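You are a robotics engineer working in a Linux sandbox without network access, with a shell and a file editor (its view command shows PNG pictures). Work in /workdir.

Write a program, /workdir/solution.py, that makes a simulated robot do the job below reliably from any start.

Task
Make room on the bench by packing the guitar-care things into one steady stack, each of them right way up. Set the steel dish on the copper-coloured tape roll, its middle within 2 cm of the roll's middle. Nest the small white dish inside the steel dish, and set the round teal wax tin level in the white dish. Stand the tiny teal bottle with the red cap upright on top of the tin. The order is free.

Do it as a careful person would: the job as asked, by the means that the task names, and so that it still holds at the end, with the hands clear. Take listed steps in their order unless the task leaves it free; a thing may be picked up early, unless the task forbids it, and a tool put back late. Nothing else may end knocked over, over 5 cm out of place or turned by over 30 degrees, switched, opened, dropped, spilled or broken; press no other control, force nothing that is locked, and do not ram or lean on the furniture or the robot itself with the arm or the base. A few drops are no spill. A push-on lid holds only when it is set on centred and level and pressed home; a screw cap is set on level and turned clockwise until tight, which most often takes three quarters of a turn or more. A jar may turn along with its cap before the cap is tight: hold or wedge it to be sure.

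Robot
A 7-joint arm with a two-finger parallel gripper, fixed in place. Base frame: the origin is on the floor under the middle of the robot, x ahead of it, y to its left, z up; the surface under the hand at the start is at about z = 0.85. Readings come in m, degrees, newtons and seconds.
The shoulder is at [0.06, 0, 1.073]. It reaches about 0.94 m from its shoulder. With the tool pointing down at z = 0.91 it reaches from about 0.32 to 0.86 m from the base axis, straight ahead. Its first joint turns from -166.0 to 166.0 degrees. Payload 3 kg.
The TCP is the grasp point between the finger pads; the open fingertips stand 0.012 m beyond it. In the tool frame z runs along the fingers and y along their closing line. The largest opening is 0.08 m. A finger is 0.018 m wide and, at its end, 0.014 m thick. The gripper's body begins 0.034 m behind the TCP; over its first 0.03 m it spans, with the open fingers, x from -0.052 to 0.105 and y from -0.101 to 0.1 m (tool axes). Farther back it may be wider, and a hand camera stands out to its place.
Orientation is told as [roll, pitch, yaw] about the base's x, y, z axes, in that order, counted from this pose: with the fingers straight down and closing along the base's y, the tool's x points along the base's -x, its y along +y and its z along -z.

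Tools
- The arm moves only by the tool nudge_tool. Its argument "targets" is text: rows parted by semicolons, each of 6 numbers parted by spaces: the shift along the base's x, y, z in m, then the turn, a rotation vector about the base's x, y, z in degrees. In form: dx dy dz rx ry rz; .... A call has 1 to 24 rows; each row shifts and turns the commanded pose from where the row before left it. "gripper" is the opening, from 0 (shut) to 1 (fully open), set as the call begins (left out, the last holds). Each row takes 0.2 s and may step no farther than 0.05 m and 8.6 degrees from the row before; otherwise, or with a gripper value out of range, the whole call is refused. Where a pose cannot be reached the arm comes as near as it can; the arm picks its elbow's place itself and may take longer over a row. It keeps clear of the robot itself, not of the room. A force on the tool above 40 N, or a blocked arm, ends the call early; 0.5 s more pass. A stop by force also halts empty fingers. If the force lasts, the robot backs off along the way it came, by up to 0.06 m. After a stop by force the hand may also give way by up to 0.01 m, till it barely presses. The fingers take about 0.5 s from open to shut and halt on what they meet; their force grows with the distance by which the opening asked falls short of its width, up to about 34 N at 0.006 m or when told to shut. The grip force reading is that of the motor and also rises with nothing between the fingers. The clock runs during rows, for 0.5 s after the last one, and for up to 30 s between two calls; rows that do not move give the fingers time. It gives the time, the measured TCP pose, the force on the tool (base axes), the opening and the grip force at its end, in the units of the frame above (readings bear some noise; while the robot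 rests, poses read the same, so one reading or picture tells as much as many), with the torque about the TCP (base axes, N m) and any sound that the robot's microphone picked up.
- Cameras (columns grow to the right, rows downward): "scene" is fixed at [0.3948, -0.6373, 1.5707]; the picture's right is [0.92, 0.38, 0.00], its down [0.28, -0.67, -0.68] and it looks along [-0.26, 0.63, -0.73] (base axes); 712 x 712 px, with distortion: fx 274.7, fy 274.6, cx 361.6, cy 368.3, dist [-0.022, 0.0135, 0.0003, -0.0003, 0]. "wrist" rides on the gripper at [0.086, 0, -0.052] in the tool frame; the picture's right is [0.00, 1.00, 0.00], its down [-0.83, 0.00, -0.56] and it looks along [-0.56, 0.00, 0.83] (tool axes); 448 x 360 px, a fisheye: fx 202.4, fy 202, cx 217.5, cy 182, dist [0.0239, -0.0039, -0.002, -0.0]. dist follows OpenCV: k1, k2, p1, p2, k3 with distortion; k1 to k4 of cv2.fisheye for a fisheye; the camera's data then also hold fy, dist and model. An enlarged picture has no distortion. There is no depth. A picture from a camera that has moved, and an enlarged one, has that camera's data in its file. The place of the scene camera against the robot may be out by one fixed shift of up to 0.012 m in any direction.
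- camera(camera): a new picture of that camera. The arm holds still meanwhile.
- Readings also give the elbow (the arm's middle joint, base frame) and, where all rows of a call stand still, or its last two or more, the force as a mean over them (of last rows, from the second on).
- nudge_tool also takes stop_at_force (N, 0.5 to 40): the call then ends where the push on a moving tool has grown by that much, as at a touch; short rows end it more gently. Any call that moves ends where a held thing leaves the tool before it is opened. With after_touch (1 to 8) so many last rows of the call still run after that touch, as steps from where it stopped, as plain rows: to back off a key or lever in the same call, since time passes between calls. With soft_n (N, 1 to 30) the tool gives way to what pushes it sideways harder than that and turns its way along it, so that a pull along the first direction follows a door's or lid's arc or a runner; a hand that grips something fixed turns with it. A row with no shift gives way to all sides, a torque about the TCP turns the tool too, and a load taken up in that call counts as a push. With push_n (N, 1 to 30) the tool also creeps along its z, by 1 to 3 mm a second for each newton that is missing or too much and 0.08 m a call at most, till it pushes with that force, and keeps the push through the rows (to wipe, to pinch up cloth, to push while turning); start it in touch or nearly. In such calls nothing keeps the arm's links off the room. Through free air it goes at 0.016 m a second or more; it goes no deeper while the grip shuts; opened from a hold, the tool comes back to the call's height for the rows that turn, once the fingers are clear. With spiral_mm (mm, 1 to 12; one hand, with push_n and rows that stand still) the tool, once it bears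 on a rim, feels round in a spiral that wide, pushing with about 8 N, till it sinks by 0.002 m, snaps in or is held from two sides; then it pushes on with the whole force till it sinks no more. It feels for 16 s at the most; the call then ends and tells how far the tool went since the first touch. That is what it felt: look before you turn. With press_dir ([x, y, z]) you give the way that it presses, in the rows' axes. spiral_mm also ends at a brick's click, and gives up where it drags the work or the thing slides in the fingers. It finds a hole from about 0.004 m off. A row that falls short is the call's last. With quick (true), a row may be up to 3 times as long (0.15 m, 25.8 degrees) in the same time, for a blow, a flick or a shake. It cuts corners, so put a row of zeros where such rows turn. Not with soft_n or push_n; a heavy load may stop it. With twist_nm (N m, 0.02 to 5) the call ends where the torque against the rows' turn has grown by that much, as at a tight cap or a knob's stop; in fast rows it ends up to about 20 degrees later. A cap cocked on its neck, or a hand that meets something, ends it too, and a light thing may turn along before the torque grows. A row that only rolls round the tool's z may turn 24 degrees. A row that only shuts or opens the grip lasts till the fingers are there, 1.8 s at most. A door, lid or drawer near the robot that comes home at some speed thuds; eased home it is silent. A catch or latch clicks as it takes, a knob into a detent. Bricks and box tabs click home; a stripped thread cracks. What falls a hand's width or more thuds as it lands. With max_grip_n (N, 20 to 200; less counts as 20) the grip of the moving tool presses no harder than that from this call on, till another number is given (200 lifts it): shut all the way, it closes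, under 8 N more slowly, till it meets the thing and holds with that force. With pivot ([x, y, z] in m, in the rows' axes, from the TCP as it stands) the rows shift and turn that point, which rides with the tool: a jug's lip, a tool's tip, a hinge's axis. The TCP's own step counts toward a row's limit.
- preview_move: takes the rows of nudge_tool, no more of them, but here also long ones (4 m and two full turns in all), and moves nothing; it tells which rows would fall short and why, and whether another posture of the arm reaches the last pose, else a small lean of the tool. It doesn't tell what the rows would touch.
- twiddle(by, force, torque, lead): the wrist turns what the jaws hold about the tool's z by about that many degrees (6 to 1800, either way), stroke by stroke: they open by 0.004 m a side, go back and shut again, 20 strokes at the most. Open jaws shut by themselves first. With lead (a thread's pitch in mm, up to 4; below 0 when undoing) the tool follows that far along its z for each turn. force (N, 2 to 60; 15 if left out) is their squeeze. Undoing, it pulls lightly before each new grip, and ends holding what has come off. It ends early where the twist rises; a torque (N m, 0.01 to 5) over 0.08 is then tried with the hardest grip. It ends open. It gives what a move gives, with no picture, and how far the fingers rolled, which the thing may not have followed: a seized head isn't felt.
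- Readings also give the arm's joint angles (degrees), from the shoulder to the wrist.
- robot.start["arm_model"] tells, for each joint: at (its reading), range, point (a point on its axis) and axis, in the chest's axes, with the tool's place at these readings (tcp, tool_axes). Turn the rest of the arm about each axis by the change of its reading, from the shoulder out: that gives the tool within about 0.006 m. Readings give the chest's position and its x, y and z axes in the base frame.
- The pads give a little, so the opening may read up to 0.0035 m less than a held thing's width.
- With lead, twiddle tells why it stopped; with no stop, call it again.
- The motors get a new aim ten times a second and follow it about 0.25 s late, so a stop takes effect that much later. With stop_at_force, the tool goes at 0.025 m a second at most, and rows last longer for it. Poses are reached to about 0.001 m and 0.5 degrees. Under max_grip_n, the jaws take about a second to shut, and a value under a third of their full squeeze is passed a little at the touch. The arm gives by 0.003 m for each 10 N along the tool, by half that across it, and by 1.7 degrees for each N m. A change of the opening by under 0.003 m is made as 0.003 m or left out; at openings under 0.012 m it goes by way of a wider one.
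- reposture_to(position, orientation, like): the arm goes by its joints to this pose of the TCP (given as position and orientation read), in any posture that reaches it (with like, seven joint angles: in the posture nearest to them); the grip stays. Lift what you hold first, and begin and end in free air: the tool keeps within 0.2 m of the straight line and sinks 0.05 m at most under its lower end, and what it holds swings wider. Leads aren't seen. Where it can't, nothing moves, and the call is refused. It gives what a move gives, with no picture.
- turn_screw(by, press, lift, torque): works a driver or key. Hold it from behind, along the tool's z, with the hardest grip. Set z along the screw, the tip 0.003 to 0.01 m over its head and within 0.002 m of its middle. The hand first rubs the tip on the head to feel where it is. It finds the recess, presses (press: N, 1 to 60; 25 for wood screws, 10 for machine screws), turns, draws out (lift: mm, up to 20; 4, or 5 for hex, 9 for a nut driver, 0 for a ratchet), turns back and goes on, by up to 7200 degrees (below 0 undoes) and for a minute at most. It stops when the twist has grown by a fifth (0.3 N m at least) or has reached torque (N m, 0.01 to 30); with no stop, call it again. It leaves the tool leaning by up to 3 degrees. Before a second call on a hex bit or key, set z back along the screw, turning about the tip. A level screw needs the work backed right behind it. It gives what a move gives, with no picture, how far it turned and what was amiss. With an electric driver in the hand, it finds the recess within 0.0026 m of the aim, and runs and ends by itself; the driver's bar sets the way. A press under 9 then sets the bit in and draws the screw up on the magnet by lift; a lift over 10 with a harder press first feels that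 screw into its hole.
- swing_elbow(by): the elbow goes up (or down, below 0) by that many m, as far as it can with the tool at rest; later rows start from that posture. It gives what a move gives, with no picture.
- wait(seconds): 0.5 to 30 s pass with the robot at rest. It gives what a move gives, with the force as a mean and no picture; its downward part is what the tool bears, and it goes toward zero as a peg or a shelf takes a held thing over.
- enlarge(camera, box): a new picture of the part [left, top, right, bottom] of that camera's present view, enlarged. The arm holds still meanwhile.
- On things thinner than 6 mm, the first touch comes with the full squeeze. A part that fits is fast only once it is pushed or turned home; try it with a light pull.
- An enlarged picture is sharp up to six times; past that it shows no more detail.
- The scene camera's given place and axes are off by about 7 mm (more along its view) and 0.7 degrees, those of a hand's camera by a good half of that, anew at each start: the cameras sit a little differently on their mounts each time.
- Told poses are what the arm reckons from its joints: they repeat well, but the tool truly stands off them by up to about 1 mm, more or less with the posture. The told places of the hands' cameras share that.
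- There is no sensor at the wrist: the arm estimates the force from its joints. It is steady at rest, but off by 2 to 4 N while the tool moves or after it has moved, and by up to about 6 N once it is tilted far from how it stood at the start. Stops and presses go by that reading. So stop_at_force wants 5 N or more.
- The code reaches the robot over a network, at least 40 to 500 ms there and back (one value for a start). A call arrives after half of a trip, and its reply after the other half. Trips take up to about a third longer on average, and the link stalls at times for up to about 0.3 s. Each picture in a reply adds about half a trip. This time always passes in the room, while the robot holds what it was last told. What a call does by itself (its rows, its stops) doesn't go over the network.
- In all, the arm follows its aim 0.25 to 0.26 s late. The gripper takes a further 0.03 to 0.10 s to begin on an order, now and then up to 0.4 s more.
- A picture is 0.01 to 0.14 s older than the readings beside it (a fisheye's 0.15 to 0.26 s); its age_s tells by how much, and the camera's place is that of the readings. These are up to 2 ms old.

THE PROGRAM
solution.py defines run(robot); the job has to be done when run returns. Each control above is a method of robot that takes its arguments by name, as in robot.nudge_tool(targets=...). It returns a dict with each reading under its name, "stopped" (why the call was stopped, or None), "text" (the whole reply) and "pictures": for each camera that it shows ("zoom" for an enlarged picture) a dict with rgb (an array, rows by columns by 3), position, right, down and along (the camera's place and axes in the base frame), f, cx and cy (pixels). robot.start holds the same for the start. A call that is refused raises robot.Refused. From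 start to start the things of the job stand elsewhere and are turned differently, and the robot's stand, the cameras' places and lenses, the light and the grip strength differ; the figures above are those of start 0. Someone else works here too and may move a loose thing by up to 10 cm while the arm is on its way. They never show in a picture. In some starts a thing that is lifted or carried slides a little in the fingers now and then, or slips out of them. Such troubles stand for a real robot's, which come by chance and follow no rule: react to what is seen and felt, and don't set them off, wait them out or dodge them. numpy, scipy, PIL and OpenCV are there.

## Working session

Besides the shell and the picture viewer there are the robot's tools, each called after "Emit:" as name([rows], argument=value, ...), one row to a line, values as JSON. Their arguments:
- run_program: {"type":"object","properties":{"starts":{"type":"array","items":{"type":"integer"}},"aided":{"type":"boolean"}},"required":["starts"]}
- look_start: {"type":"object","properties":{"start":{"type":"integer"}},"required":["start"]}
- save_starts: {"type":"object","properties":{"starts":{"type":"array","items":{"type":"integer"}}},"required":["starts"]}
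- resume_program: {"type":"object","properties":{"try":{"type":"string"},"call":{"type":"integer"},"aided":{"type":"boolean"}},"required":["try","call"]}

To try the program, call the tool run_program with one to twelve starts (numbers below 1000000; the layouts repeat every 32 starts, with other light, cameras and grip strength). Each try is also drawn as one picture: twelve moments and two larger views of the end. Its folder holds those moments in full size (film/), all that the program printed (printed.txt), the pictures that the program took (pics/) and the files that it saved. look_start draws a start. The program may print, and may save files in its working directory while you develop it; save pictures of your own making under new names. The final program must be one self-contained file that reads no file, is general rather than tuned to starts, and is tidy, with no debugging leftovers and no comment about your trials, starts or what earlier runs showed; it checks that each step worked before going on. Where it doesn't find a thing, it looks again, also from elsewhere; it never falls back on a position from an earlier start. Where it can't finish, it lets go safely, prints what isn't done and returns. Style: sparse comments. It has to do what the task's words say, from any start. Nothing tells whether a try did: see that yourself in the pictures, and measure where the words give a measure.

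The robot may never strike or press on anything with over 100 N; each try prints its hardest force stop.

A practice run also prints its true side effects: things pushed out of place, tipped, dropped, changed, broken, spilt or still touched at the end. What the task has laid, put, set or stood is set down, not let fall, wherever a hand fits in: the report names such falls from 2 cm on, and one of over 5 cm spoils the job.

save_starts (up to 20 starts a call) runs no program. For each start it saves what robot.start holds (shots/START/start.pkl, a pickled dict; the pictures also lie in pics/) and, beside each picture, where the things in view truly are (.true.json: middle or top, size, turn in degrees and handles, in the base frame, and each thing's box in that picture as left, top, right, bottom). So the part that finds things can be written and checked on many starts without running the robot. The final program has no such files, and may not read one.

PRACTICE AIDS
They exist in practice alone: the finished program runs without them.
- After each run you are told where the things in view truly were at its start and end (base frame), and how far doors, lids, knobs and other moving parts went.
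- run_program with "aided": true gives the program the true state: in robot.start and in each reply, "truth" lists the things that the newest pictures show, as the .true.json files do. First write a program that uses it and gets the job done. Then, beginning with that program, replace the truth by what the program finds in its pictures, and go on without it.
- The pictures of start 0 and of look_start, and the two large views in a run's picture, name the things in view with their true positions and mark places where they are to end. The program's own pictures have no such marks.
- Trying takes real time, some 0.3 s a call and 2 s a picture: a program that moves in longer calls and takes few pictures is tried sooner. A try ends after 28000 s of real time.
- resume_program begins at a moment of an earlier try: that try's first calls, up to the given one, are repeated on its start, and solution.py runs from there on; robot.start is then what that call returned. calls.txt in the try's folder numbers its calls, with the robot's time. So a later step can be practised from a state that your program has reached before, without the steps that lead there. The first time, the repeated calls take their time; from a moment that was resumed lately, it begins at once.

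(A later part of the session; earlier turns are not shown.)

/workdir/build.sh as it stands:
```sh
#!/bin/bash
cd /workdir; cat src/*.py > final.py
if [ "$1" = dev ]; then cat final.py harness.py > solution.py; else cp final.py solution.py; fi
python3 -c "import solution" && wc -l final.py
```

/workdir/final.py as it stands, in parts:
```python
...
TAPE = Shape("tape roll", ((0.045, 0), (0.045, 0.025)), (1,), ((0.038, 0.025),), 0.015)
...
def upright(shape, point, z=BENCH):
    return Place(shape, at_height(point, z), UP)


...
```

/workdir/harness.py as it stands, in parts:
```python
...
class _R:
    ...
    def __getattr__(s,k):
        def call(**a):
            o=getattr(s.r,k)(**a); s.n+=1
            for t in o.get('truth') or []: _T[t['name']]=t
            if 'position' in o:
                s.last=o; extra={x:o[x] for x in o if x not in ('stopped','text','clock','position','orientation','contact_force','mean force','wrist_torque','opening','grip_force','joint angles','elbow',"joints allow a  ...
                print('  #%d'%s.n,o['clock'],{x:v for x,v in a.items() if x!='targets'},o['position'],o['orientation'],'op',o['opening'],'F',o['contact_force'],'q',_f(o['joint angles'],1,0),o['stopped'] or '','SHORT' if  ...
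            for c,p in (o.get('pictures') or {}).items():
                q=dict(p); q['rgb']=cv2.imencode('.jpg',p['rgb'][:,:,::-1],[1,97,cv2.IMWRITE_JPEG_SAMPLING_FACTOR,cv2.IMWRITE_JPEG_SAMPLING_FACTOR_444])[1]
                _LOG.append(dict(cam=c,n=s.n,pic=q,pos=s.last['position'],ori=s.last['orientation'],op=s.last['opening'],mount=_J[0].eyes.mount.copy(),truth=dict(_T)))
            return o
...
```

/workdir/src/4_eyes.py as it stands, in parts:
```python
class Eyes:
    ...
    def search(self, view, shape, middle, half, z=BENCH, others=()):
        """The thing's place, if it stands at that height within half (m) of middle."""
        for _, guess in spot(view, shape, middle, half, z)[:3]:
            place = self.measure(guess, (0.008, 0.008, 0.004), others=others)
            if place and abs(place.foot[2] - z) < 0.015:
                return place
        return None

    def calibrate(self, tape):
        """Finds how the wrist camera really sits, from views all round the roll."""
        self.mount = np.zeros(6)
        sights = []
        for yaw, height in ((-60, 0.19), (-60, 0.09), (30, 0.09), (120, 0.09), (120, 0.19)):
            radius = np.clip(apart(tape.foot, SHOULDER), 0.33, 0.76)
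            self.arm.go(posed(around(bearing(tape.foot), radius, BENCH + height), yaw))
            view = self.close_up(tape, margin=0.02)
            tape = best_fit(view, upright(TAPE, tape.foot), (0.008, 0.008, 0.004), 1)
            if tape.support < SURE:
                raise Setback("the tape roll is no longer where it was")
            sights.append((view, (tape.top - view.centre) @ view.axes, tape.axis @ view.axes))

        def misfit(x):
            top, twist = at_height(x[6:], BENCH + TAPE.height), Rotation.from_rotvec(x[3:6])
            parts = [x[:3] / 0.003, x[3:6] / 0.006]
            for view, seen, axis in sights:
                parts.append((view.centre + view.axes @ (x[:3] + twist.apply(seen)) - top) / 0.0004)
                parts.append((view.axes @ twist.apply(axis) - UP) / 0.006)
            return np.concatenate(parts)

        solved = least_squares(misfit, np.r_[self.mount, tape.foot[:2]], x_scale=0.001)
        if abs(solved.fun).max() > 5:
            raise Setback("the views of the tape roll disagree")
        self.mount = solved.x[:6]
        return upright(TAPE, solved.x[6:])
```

```bash
cd /workdir; sed -i "s/'truth','chest position','chest axes','pictures')}/'truth','chest position','chest axes','pictures') and not x.startswith('stopped')}/; s/o\['stopped'\] or ''/(o['stopped'] or '')[:70]/" harness.py; grep -v "^  #" runs/010_start20/printed.txt | cut -c1-200; grep "^  #" runs/010_start20/printed.txt | sed -n '20,62p' | cut -c1-200
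```

```text
step
find tape roll
look_near tape roll [0.098, -0.35, 0.85]
    fit tape roll pic 1 sup 0.78 foot [0.105, -0.3631, 0.8609] tilt 1.3 d [-1.0, 2.9, 10.9] ERR [-7.9, -0.8, 11.4] 0
calibrate 
    fit tape roll pic 2 sup 0.58 foot [0.1095, -0.3569, 0.8614] tilt 1.4 d [4.5, 6.1, 11.4] ERR [-3.2, 5.2, 11.9] 0
    fit tape roll pic 3 sup 0.81 foot [0.1108, -0.3565, 0.861] tilt 0.7 d [1.2, 0.4, 11.0] ERR [-2.1, 5.5, 11.5] 0
    fit tape roll pic 4 sup 0.91 foot [0.1069, -0.3634, 0.8606] tilt 0.8 d [-3.8, -6.8, 10.6] ERR [-6.1, -1.2, 11.1] 0
    fit tape roll pic 5 sup 0.96 foot [0.1136, -0.3673, 0.8603] tilt 0.5 d [6.6, -3.9, 10.3] ERR [0.4, -5.2, 10.8] 0
    fit tape roll pic 6 sup 0.89 foot [0.1147, -0.3678, 0.8597] tilt 0.8 d [1.2, -0.5, 9.7] ERR [1.5, -5.8, 10.2] 0
  mount [4.3, -2.5, 10.0] [0.55, 0.31, 0.15] tape [0.1122, -0.362, 0.85]
step
pick steel dish
find steel dish
look_near steel dish [0.204, -0.202, 0.85]
    fit steel dish pic 8 sup 0.86 foot [0.2154, -0.2124, 0.8505] tilt 0.6 d [-4.6, -0.4, 0.5] ERR [-2.4, -0.4, 0.6] 0
choose_grasp  
easiest     
  pose [0.2154, -0.2603, 0.8798] [59.2, 20.0, 0.0, 0.0]
  pose [0.2154, -0.2603, 0.8798] [59.2, 20.0, 0.0, 0.0]
    fit steel dish pic 9 sup 0.69 foot [0.2165, -0.2126, 0.8493] tilt 0.8 d [1.1, -0.2, -1.2] ERR [-1.5, -0.4, -0.6] 0
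    fit steel dish pic 10 sup 0.71 foot [0.2169, -0.2123, 0.8491] tilt 0.6 d [0.4, 0.3, -0.2] ERR [-1.1, -0.2, -0.8] 0
put
easiest     
  pose [0.0654, -0.3705, 0.8939] [9.4, 21.5, 0.0, 0.0]
    fit steel dish pic 11 sup 0.73 foot [0.111, -0.3634, 0.9069] tilt 0.5 d [-0.9, -0.7, -0.9] ERR [0.2, -0.4, -1.0] 1
    fit tape roll pic 11 sup 0.75 foot [0.1126, -0.3619, 0.8498] tilt 0.3 d [0.4, 0.1, -0.2] ERR [-0.5, 0.1, 0.3] 0
    fit steel dish pic 12 sup 0.72 foot [0.1131, -0.3631, 0.8639] tilt 0.1 d [0.3, -0.3, -0.2] ERR [0.1, -0.1, -1.1] 0
release
    fit steel dish pic 13 sup 0.76 foot [0.112, -0.3622, 0.8641] tilt 0.3 d [-0.6, -0.4, -0.9] ERR [-1.0, 0.7, -0.9] 0
step
pick white dish
find white dish
look_near white dish [0.36, -0.266, 0.85]
    fit white dish pic 15 sup 0.74 foot [0.3714, -0.279, 0.8514] tilt 0.6 d [3.4, 1.0, 1.4] ERR [-2.4, -0.0, 1.9] 0
choose_grasp  
easiest     
  pose [0.3714, -0.279, 0.8834] [1.9, 0.0, 0.0, 0.0]
  pose [0.3714, -0.279, 0.8834] [1.9, 0.0, 0.0, 0.0]
    fit white dish pic 16 sup 0.85 foot [0.3722, -0.2789, 0.8501] tilt 0.8 d [0.8, 0.1, -1.3] ERR [-1.6, 0.1, 0.6] 0
    fit white dish pic 17 sup 0.13 foot [0.3629, -0.2733, 0.846] tilt 3.8 d [-9.3, 5.7, -4.1] ERR [-58.2, -20.7, -3.6] 0
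Setback: the white dish is no longer where it was
recover
step
pick white dish
find white dish
look_near white dish [0.372, -0.279, 0.85]
    fit white dish pic 19 sup 0.74 foot [0.4187, -0.2535, 0.8501] tilt 0.7 d [2.5, 1.4, 0.1] ERR [-3.1, -0.5, 0.6] 0
choose_grasp  
easiest     
  pose [0.4187, -0.2535, 0.8821] [-4.8, 0.0, 0.0, 0.0]
  pose [0.4187, -0.2535, 0.8821] [-4.8, 0.0, 0.0, 0.0]
    fit white dish pic 20 sup 0.85 foot [0.4198, -0.2524, 0.8497] tilt 0.8 d [1.1, 1.1, -0.3] ERR [-2.0, 0.6, 0.2] 0
    fit white dish pic 21 sup 0.80 foot [0.4201, -0.2525, 0.8499] tilt 0.7 d [0.3, -0.0, 0.2] ERR [-1.7, 0.6, 0.4] 0
put
easiest     
  pose [0.1116, -0.3618, 0.9112] [22.1, 0.6, -0.6, 0.0]
Setback: stopped in row 4: the held thing left the tool; the commanded pose is now the measured one
recover
step
pick white dish
find white dish
look_near white dish [0.42, -0.252, 0.85]
    fit white dish pic 23 sup 0.73 foot [0.3708, -0.2695, 0.8514] tilt 0.8 d [2.7, 0.9, 1.4] ERR [-3.0, 0.5, 1.9] 0
choose_grasp  
easiest     
  pose [0.3708, -0.2695, 0.8834] [0.9, 0.0, 0.0, 0.0]
  pose [0.3708, -0.2695, 0.8834] [0.9, 0.0, 0.0, 0.0]
    fit white dish pic 24 sup 0.86 foot [0.372, -0.2693, 0.85] tilt 0.8 d [1.2, 0.2, -1.4] ERR [-1.8, 0.7, 0.5] 0
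    fit white dish pic 25 sup 0.83 foot [0.3722, -0.2691, 0.8507] tilt 0.7 d [0.2, 0.2, 0.7] ERR [-1.7, 1.0, 1.2] 0
put
easiest     
  pose [0.1116, -0.3622, 0.9111] [21.6, 0.4, -0.2, 0.0]
    fit white dish pic 26 sup 0.76 foot [0.112, -0.3636, 0.907] tilt 0.6 d [-0.0, -0.7, -0.5] ERR [-1.1, 0.5, -0.5] 1
    fit steel dish pic 26 sup 0.84 foot [0.1114, -0.3623, 0.8647] tilt 0.7 d [-0.6, -0.1, -0.3] ERR [-1.5, 0.6, -0.2] 0
    fit white dish pic 27 sup 0.67 foot [0.1117, -0.3622, 0.8788] tilt 0.3 d [-0.1, -0.0, -0.3] ERR [-1.3, 0.8, 0.3] 0
release
    fit white dish pic 28 sup 0.79 foot [0.1112, -0.3622, 0.8787] tilt 0.8 d [-0.1, 0.2, -0.3] ERR [-1.6, 0.8, 0.2] 0
step
pick wax tin
find wax tin
look_near wax tin [0.336, -0.108, 0.85]
    fit wax tin pic 30 sup 0.84 foot [0.348, -0.1247, 0.8499] tilt 0.8 d [2.0, 1.3, -0.1] ERR [-1.8, -0.7, -0.1] 0
choose_grasp  
easiest     
  pose [0.348, -0.1247, 0.8829] [13.4, 0.0, 10.0, 0.0]
  pose [0.348, -0.1247, 0.8829] [13.4, 0.0, 10.0, 0.0]
    fit wax tin pic 31 sup 0.83 foot [0.3491, -0.1244, 0.8503] tilt 0.8 d [1.1, 0.2, 0.4] ERR [-0.7, -0.4, 0.3] 0
    fit wax tin pic 32 sup 0.84 foot [0.3493, -0.1239, 0.8509] tilt 0.5 d [0.2, 0.5, 0.6] ERR [-0.6, 0.1, 0.9] 0
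put
easiest     
  pose [0.1111, -0.3611, 0.918] [22.1, 0.3, 9.2, 0.0]
    fit wax tin pic 33 sup 0.82 foot [0.1117, -0.3625, 0.9162] tilt 0.5 d [0.3, -0.4, -3.6] ERR [-0.4, -0.4, 1.2] 1
    fit white dish pic 33 sup 0.82 foot [0.1113, -0.3622, 0.8789] tilt 0.8 d [0.0, -0.0, -0.1] ERR [-1.6, 0.7, 0.4] 0
    fit wax tin pic 34 sup 0.76 foot [0.1117, -0.3627, 0.8859] tilt 0.3 d [-0.2, 0.4, -0.1] ERR [-1.3, 0.2, 0.9] 0
release
    fit wax tin pic 35 sup 0.73 foot [0.1114, -0.3629, 0.8852] tilt 0.4 d [0.2, -0.7, 0.2] ERR [-1.6, -0.0, 0.2] 0
step
pick oil bottle
find oil bottle
look_near oil bottle [0.638, -0.429, 0.85]
    fit oil bottle pic 37 sup 0.84 foot [0.6432, -0.4437, 0.8594] tilt 0.5 d [-7.3, 5.3, 9.4] ERR [-0.9, -0.5, 4.4] 0
choose_grasp  
  pose [0.6422, -0.4426, 0.9072] [168.0, 0.0, 14.0, 0.0]
    fit oil bottle pic 38 sup 0.94 foot [0.6441, -0.4439, 0.8569] tilt 0.1 d [1.0, -0.2, -2.4] ERR [0.1, -0.9, 1.9] 0
    fit oil bottle pic 39 sup 0.92 foot [0.644, -0.4435, 0.8566] tilt 0.0 d [-0.1, 0.4, -0.3] ERR [0.1, -0.5, 1.6] 0
put
easiest     
  pose [0.1121, -0.3638, 0.9626] [23.0, -0.1, 13.9, 0.0]
    fit oil bottle pic 40 sup 0.79 foot [0.1105, -0.3627, 0.9341] tilt 0.7 d [-1.0, 0.3, -1.5] ERR [-1.3, 0.4, 0.1] 0
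    fit wax tin pic 40 sup 0.73 foot [0.1116, -0.3625, 0.8852] tilt 0.5 d [0.2, 0.4, 0.2] ERR [-1.4, 0.4, 0.2] 0
    fit oil bottle pic 41 sup 0.81 foot [0.1115, -0.3622, 0.9147] tilt 0.7 d [0.2, 0.2, 0.5] ERR [-0.7, -0.4, -0.3] 1
release
    fit oil bottle pic 42 sup 0.81 foot [0.111, -0.3623, 0.9154] tilt 0.5 d [-0.6, 0.2, 0.4] ERR [-1.1, -0.4, 0.4] 1
The stack is complete.
  #31 51.1 {} [0.0651, -0.3715, 0.9366] [21.6, 0.3, -79.6] op 0.0042 F [-0.7, 1.1, -2.3] q [-89.0, -14.0, -8.0, 155.0, 26.0, 48.0, -36.0]   
  #33 52.8 {} [0.0666, -0.3689, 0.9344] [22.1, 0.0, -79.9] op 0.0046 F [-1.1, 0.7, -2.1] q [-88.0, -14.0, -8.0, 156.0, 27.0, 47.0, -36.0]   
  #34 53.7 {} [0.0669, -0.3699, 0.9344] [22.1, 0.0, -79.9] op 0.0046 F [-0.7, 1.2, -2.4] q [-88.0, -14.0, -8.0, 156.0, 27.0, 47.0, -36.0]   
  #35 56.9 {'stop_at_force': 5} [0.0666, -0.3706, 0.8934] [22.1, 0.0, -79.9] op 0.0042 F [-0.6, 0.6, -1.5] q [-86.0, -7.0, -9.0, 156.0, 32.0, 41.0, -41.0] stopped in row 13: the force on the tool chan
  #37 58.4 {'gripper': 0.25} [0.0665, -0.3706, 0.8935] [22.1, 0.0, -79.9] op 0.0203 F [-0.8, 0.8, 1.6] q [-86.0, -7.0, -9.0, 156.0, 32.0, 41.0, -41.0]   
  #38 60.0 {} [0.0532, -0.3725, 0.9265] [22.1, -0.1, -79.9] op 0.0203 F [0.2, 1.2, -1.1] q [-88.0, -12.0, -10.0, 155.0, 26.0, 46.0, -38.0]   
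  #39 61.0 {} [0.053, -0.3731, 0.9611] [22.0, 0.0, -80.0] op 0.0203 F [-0.9, 2.0, 0.5] q [-89.0, -16.0, -10.0, 154.0, 23.0, 52.0, -34.0]   
  #41 65.2 {} [0.0533, -0.3724, 1.01] [22.0, 0.0, -80.0] op 0.0203 F [0.2, 1.2, -0.6] q [-89.0, -22.0, -10.0, 151.0, 20.0, 60.0, -30.0]   
  #42 67.8 {} [0.3266, -0.2367, 1.1496] [0.1, -0.2, -41.3] op 0.0203 F [-0.1, -0.2, 1.1] q [-70.0, -40.0, 22.0, 141.0, 15.0, 77.0, -15.0]   
  #43 68.7 {} [0.3253, -0.2366, 1.1508] [-0.2, 0.1, -41.8] op 0.0203 F [0.0, 0.3, 0.8] q [-70.0, -40.0, 22.0, 141.0, 14.0, 78.0, -14.0]   
  #46 73.1 {'gripper': 1.0} [0.3254, -0.2366, 1.1507] [-0.2, 0.1, -41.8] op 0.0801 F [0.1, 0.4, 0.8] q [-70.0, -40.0, 22.0, 141.0, 14.0, 78.0, -14.0]   
  #47 74.6 {} [0.372, -0.2783, 1.0098] [0.1, 0.0, -39.9] op 0.0801 F [-0.5, -0.1, 1.3] q [-73.0, -20.0, 31.0, 147.0, 13.0, 51.0, -12.0]   
  #48 75.6 {} [0.371, -0.279, 0.9735] [0.1, -0.1, -39.9] op 0.0801 F [0.6, 0.6, 0.8] q [-73.0, -16.0, 32.0, 150.0, 12.0, 45.0, -11.0]   
  #50 79.0 {'stop_at_force': 12} [0.372, -0.2795, 0.9121] [0.1, -0.1, -39.9] op 0.0801 F [-0.7, 0.1, 1.3] q [-74.0, -7.0, 33.0, 152.0, 7.0, 33.0, -7.0]   
  #52 81.5 {} [0.3722, -0.2796, 0.9417] [0.1, -0.1, -39.9] op 0.0801 F [-0.4, -0.5, -0.4] q [-72.0, -11.0, 32.0, 151.0, 10.0, 39.0, -9.0]   
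  #53 82.6 {} [0.372, -0.2793, 1.0107] [0.0, 0.2, -39.9] op 0.0801 F [0.8, 0.3, -0.2] q [-73.0, -20.0, 31.0, 147.0, 13.0, 52.0, -12.0]   
  #54 84.2 {} [0.339, -0.2484, 1.149] [0.0, -0.2, -41.8] op 0.0801 F [-0.6, 0.1, -0.4] q [-71.0, -37.0, 24.0, 139.0, 15.0, 76.0, -14.0]   
  #55 85.1 {} [0.339, -0.2494, 1.1499] [0.0, -0.1, -41.8] op 0.0801 F [-0.4, 0.6, -0.4] q [-71.0, -37.0, 24.0, 139.0, 15.0, 76.0, -14.0]   
  #58 88.7 {'gripper': 1.0} [0.339, -0.2494, 1.1499] [0.0, -0.1, -41.8] op 0.0801 F [-0.5, 0.5, -0.5] q [-71.0, -37.0, 24.0, 139.0, 15.0, 76.0, -14.0]   
  #59 90.5 {} [0.4189, -0.2533, 1.0109] [0.0, 0.5, -40.3] op 0.0801 F [-0.3, 1.1, 0.2] q [-72.0, -17.0, 36.0, 143.0, 13.0, 52.0, -5.0]   
  #60 91.4 {} [0.4182, -0.2531, 0.9719] [0.1, -0.2, -39.8] op 0.0801 F [0.0, -0.1, -0.7] q [-72.0, -13.0, 37.0, 146.0, 11.0, 44.0, -4.0]   
  #62 94.8 {'stop_at_force': 12} [0.4197, -0.2528, 0.9115] [0.1, -0.2, -39.8] op 0.0801 F [-0.2, 0.1, 1.2] q [-73.0, -3.0, 38.0, 149.0, 4.0, 34.0, 2.0]   
  #64 96.1 {'stop_at_force': 12} [0.4201, -0.2527, 0.9016] [-0.3, 0.1, -40.3] op 0.0801 F [-0.4, -0.2, 1.3] q [-73.0, -1.0, 38.0, 149.0, 1.0, 32.0, 5.0]   
  #65 97.1 {'stop_at_force': 12} [0.4201, -0.2526, 0.9016] [-0.3, 0.1, -40.3] op 0.0801 F [-0.4, -0.2, 1.3] q [-73.0, -1.0, 38.0, 149.0, 1.0, 32.0, 5.0]   
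  #66 98.0 {'stop_at_force': 12} [0.42, -0.2525, 0.9022] [0.4, 0.1, -39.8] op 0.0801 F [0.0, 0.2, 1.0] q [-73.0, -1.0, 38.0, 149.0, 2.0, 32.0, 3.0]   
  #67 99.6 {'stop_at_force': 7} [0.42, -0.2521, 0.8822] [0.1, -0.2, -39.8] op 0.0801 F [-0.6, 0.1, 1.0] q [-73.0, 3.0, 38.0, 149.0, -3.0, 29.0, 7.0]   
  #68 101.2 {'gripper': 0.0} [0.42, -0.2521, 0.8821] [0.1, -0.2, -39.8] op 0.0661 F [-0.6, 0.2, 0.8] q [-73.0, 3.0, 38.0, 149.0, -3.0, 29.0, 7.0]   
  #69 103.5 {} [0.4204, -0.2517, 0.9398] [0.1, -0.1, -39.9] op 0.0661 F [0.0, 0.5, -1.5] q [-76.0, -8.0, 42.0, 148.0, 9.0, 39.0, -2.0]   
  #70 104.9 {} [0.3356, -0.2825, 0.9399] [0.1, -0.3, -43.2] op 0.0 F [0.1, 1.1, -0.3] q [-76.0, -16.0, 32.0, 156.0, 14.0, 38.0, -13.0] stopped in row 4: the held thing left the tool; the commanded pos
  #71 106.5 {} [0.335, -0.2821, 0.9698] [0.0, -0.2, -43.1] op 0.0 F [-0.4, -0.8, -1.0] q [-75.0, -20.0, 30.0, 154.0, 15.0, 44.0, -14.0]   
  #72 107.6 {} [0.3351, -0.2821, 1.0106] [0.0, -0.3, -43.1] op 0.0 F [-0.5, 0.2, -0.6] q [-74.0, -25.0, 28.0, 151.0, 15.0, 52.0, -14.0]   
  #73 109.2 {} [0.3836, -0.2268, 1.1498] [-0.1, -0.1, -35.1] op 0.0 F [-1.3, -0.2, -0.7] q [-68.0, -34.0, 27.0, 136.0, 15.0, 75.0, -14.0]   
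  #74 110.2 {} [0.3835, -0.227, 1.1496] [0.0, 0.0, -35.1] op 0.0 F [-1.3, -0.2, -0.7] q [-68.0, -34.0, 27.0, 136.0, 15.0, 75.0, -14.0]   
  #77 114.3 {'gripper': 1.0} [0.3833, -0.2262, 1.1497] [0.4, 0.3, -35.1] op 0.0801 F [-1.2, -0.5, -0.2] q [-68.0, -34.0, 27.0, 136.0, 15.0, 76.0, -14.0]   
  #78 115.8 {} [0.3703, -0.2695, 1.0101] [-0.2, -0.3, -39.9] op 0.0801 F [-0.1, -0.5, 0.1] q [-72.0, -22.0, 31.0, 148.0, 14.0, 51.0, -12.0]   
  #79 116.8 {} [0.3708, -0.2698, 0.9737] [0.2, 0.1, -39.8] op 0.0801 F [-1.2, -0.5, -0.4] q [-73.0, -18.0, 32.0, 151.0, 14.0, 45.0, -11.0]   
  #81 120.2 {'stop_at_force': 12} [0.3724, -0.269, 0.9121] [-0.1, -0.2, -40.3] op 0.0801 F [-0.8, -0.3, 0.6] q [-74.0, -8.0, 34.0, 154.0, 8.0, 33.0, -6.0]   
  #82 121.2 {'stop_at_force': 12} [0.3722, -0.2699, 0.9119] [-0.2, 0.2, -39.9] op 0.0801 F [-1.4, -0.4, 0.3] q [-74.0, -8.0, 34.0, 153.0, 8.0, 34.0, -6.0]   
  #84 122.5 {'stop_at_force': 12} [0.3718, -0.2685, 0.9028] [0.2, 0.0, -39.9] op 0.0801 F [-0.3, 0.1, 1.1] q [-74.0, -6.0, 34.0, 154.0, 7.0, 32.0, -6.0]   
  #85 124.0 {'stop_at_force': 7} [0.3721, -0.269, 0.8828] [0.2, 0.0, -39.9] op 0.0801 F [-0.3, -0.1, 1.0] q [-75.0, -2.0, 34.0, 154.0, 3.0, 28.0, -3.0]   
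  #86 125.7 {'gripper': 0.0} [0.3722, -0.2691, 0.8828] [-0.1, 0.2, -40.3] op 0.0658 F [-0.1, -0.3, 0.8] q [-75.0, -2.0, 34.0, 154.0, 2.0, 28.0, -2.0]   
  #87 127.7 {} [0.3724, -0.2691, 0.9396] [-0.1, 0.1, -40.2] op 0.0658 F [0.3, 0.1, -1.5] q [-76.0, -13.0, 36.0, 152.0, 12.0, 39.0, -9.0]   
  #88 130.8 {} [0.1117, -0.3628, 0.9396] [0.3, -0.4, -60.3] op 0.0658 F [0.4, 0.9, -0.4] q [-95.0, -19.0, 14.0, 161.0, 8.0, 38.0, -28.0]   
```

View /workdir/runs/010_start20/film.png

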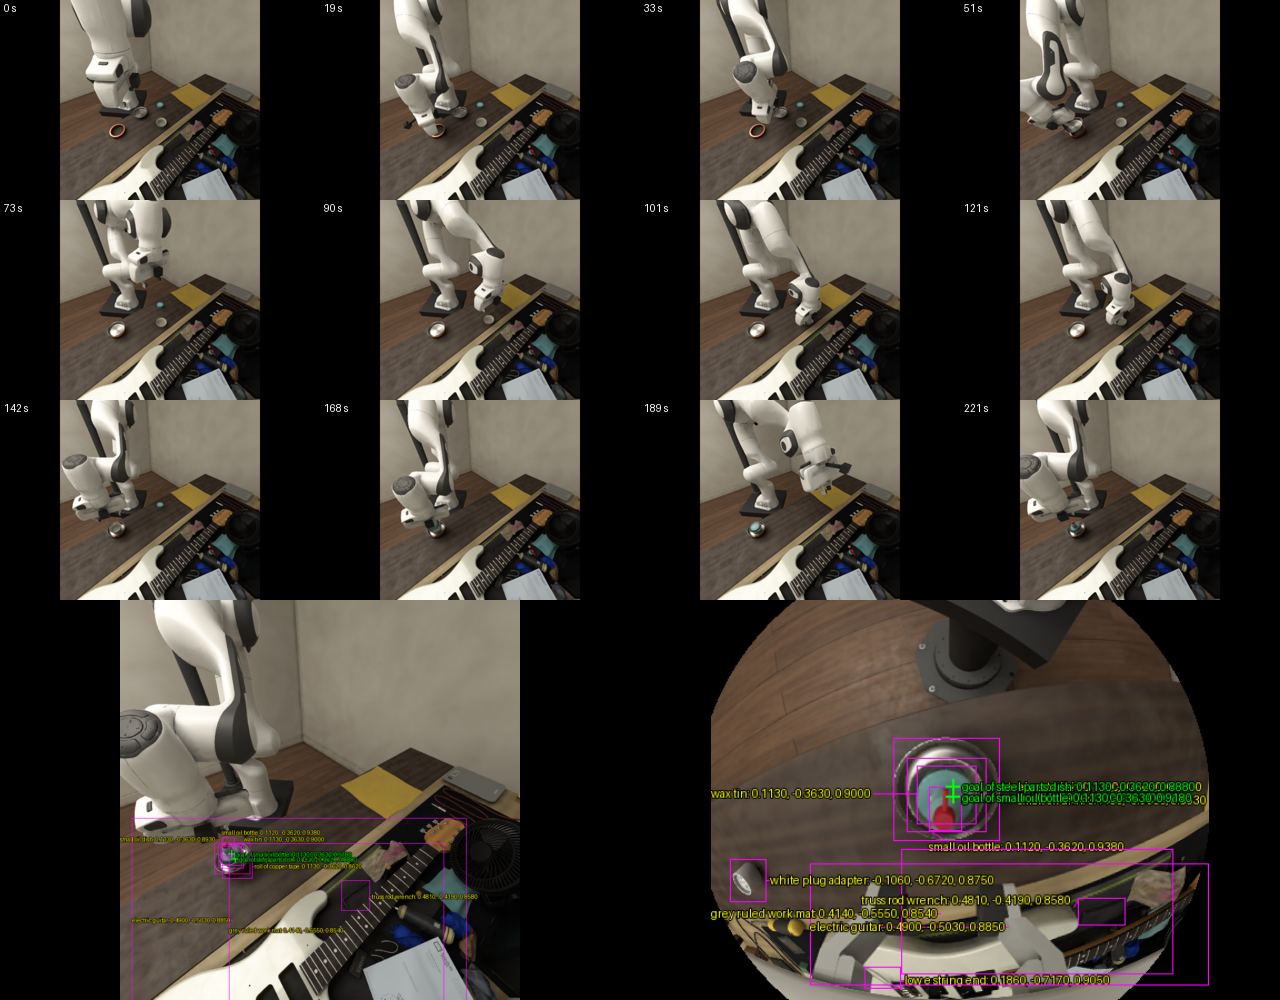

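```bash
cd /workdir; python3 - <<'E'
s=open('src/4_eyes.py').read()
s=s.replace('x[:3] / 0.003, x[3:6] / 0.006','x[:3] / 0.006, x[3:6] / 0.007')
s=s.replace('(0.008, 0.008, 0.004), others=others)','(0.008, 0.008, 0.006), others=others)').replace('< 0.015:','< 0.025:')
s=s.replace('upright(TAPE, tape.foot), (0.008, 0.008, 0.004), 1)','tape, (0.008, 0.008, 0.004), 1)')
open('src/4_eyes.py','w').write(s)
E
./build.sh dev
```

```text
896 final.py
```

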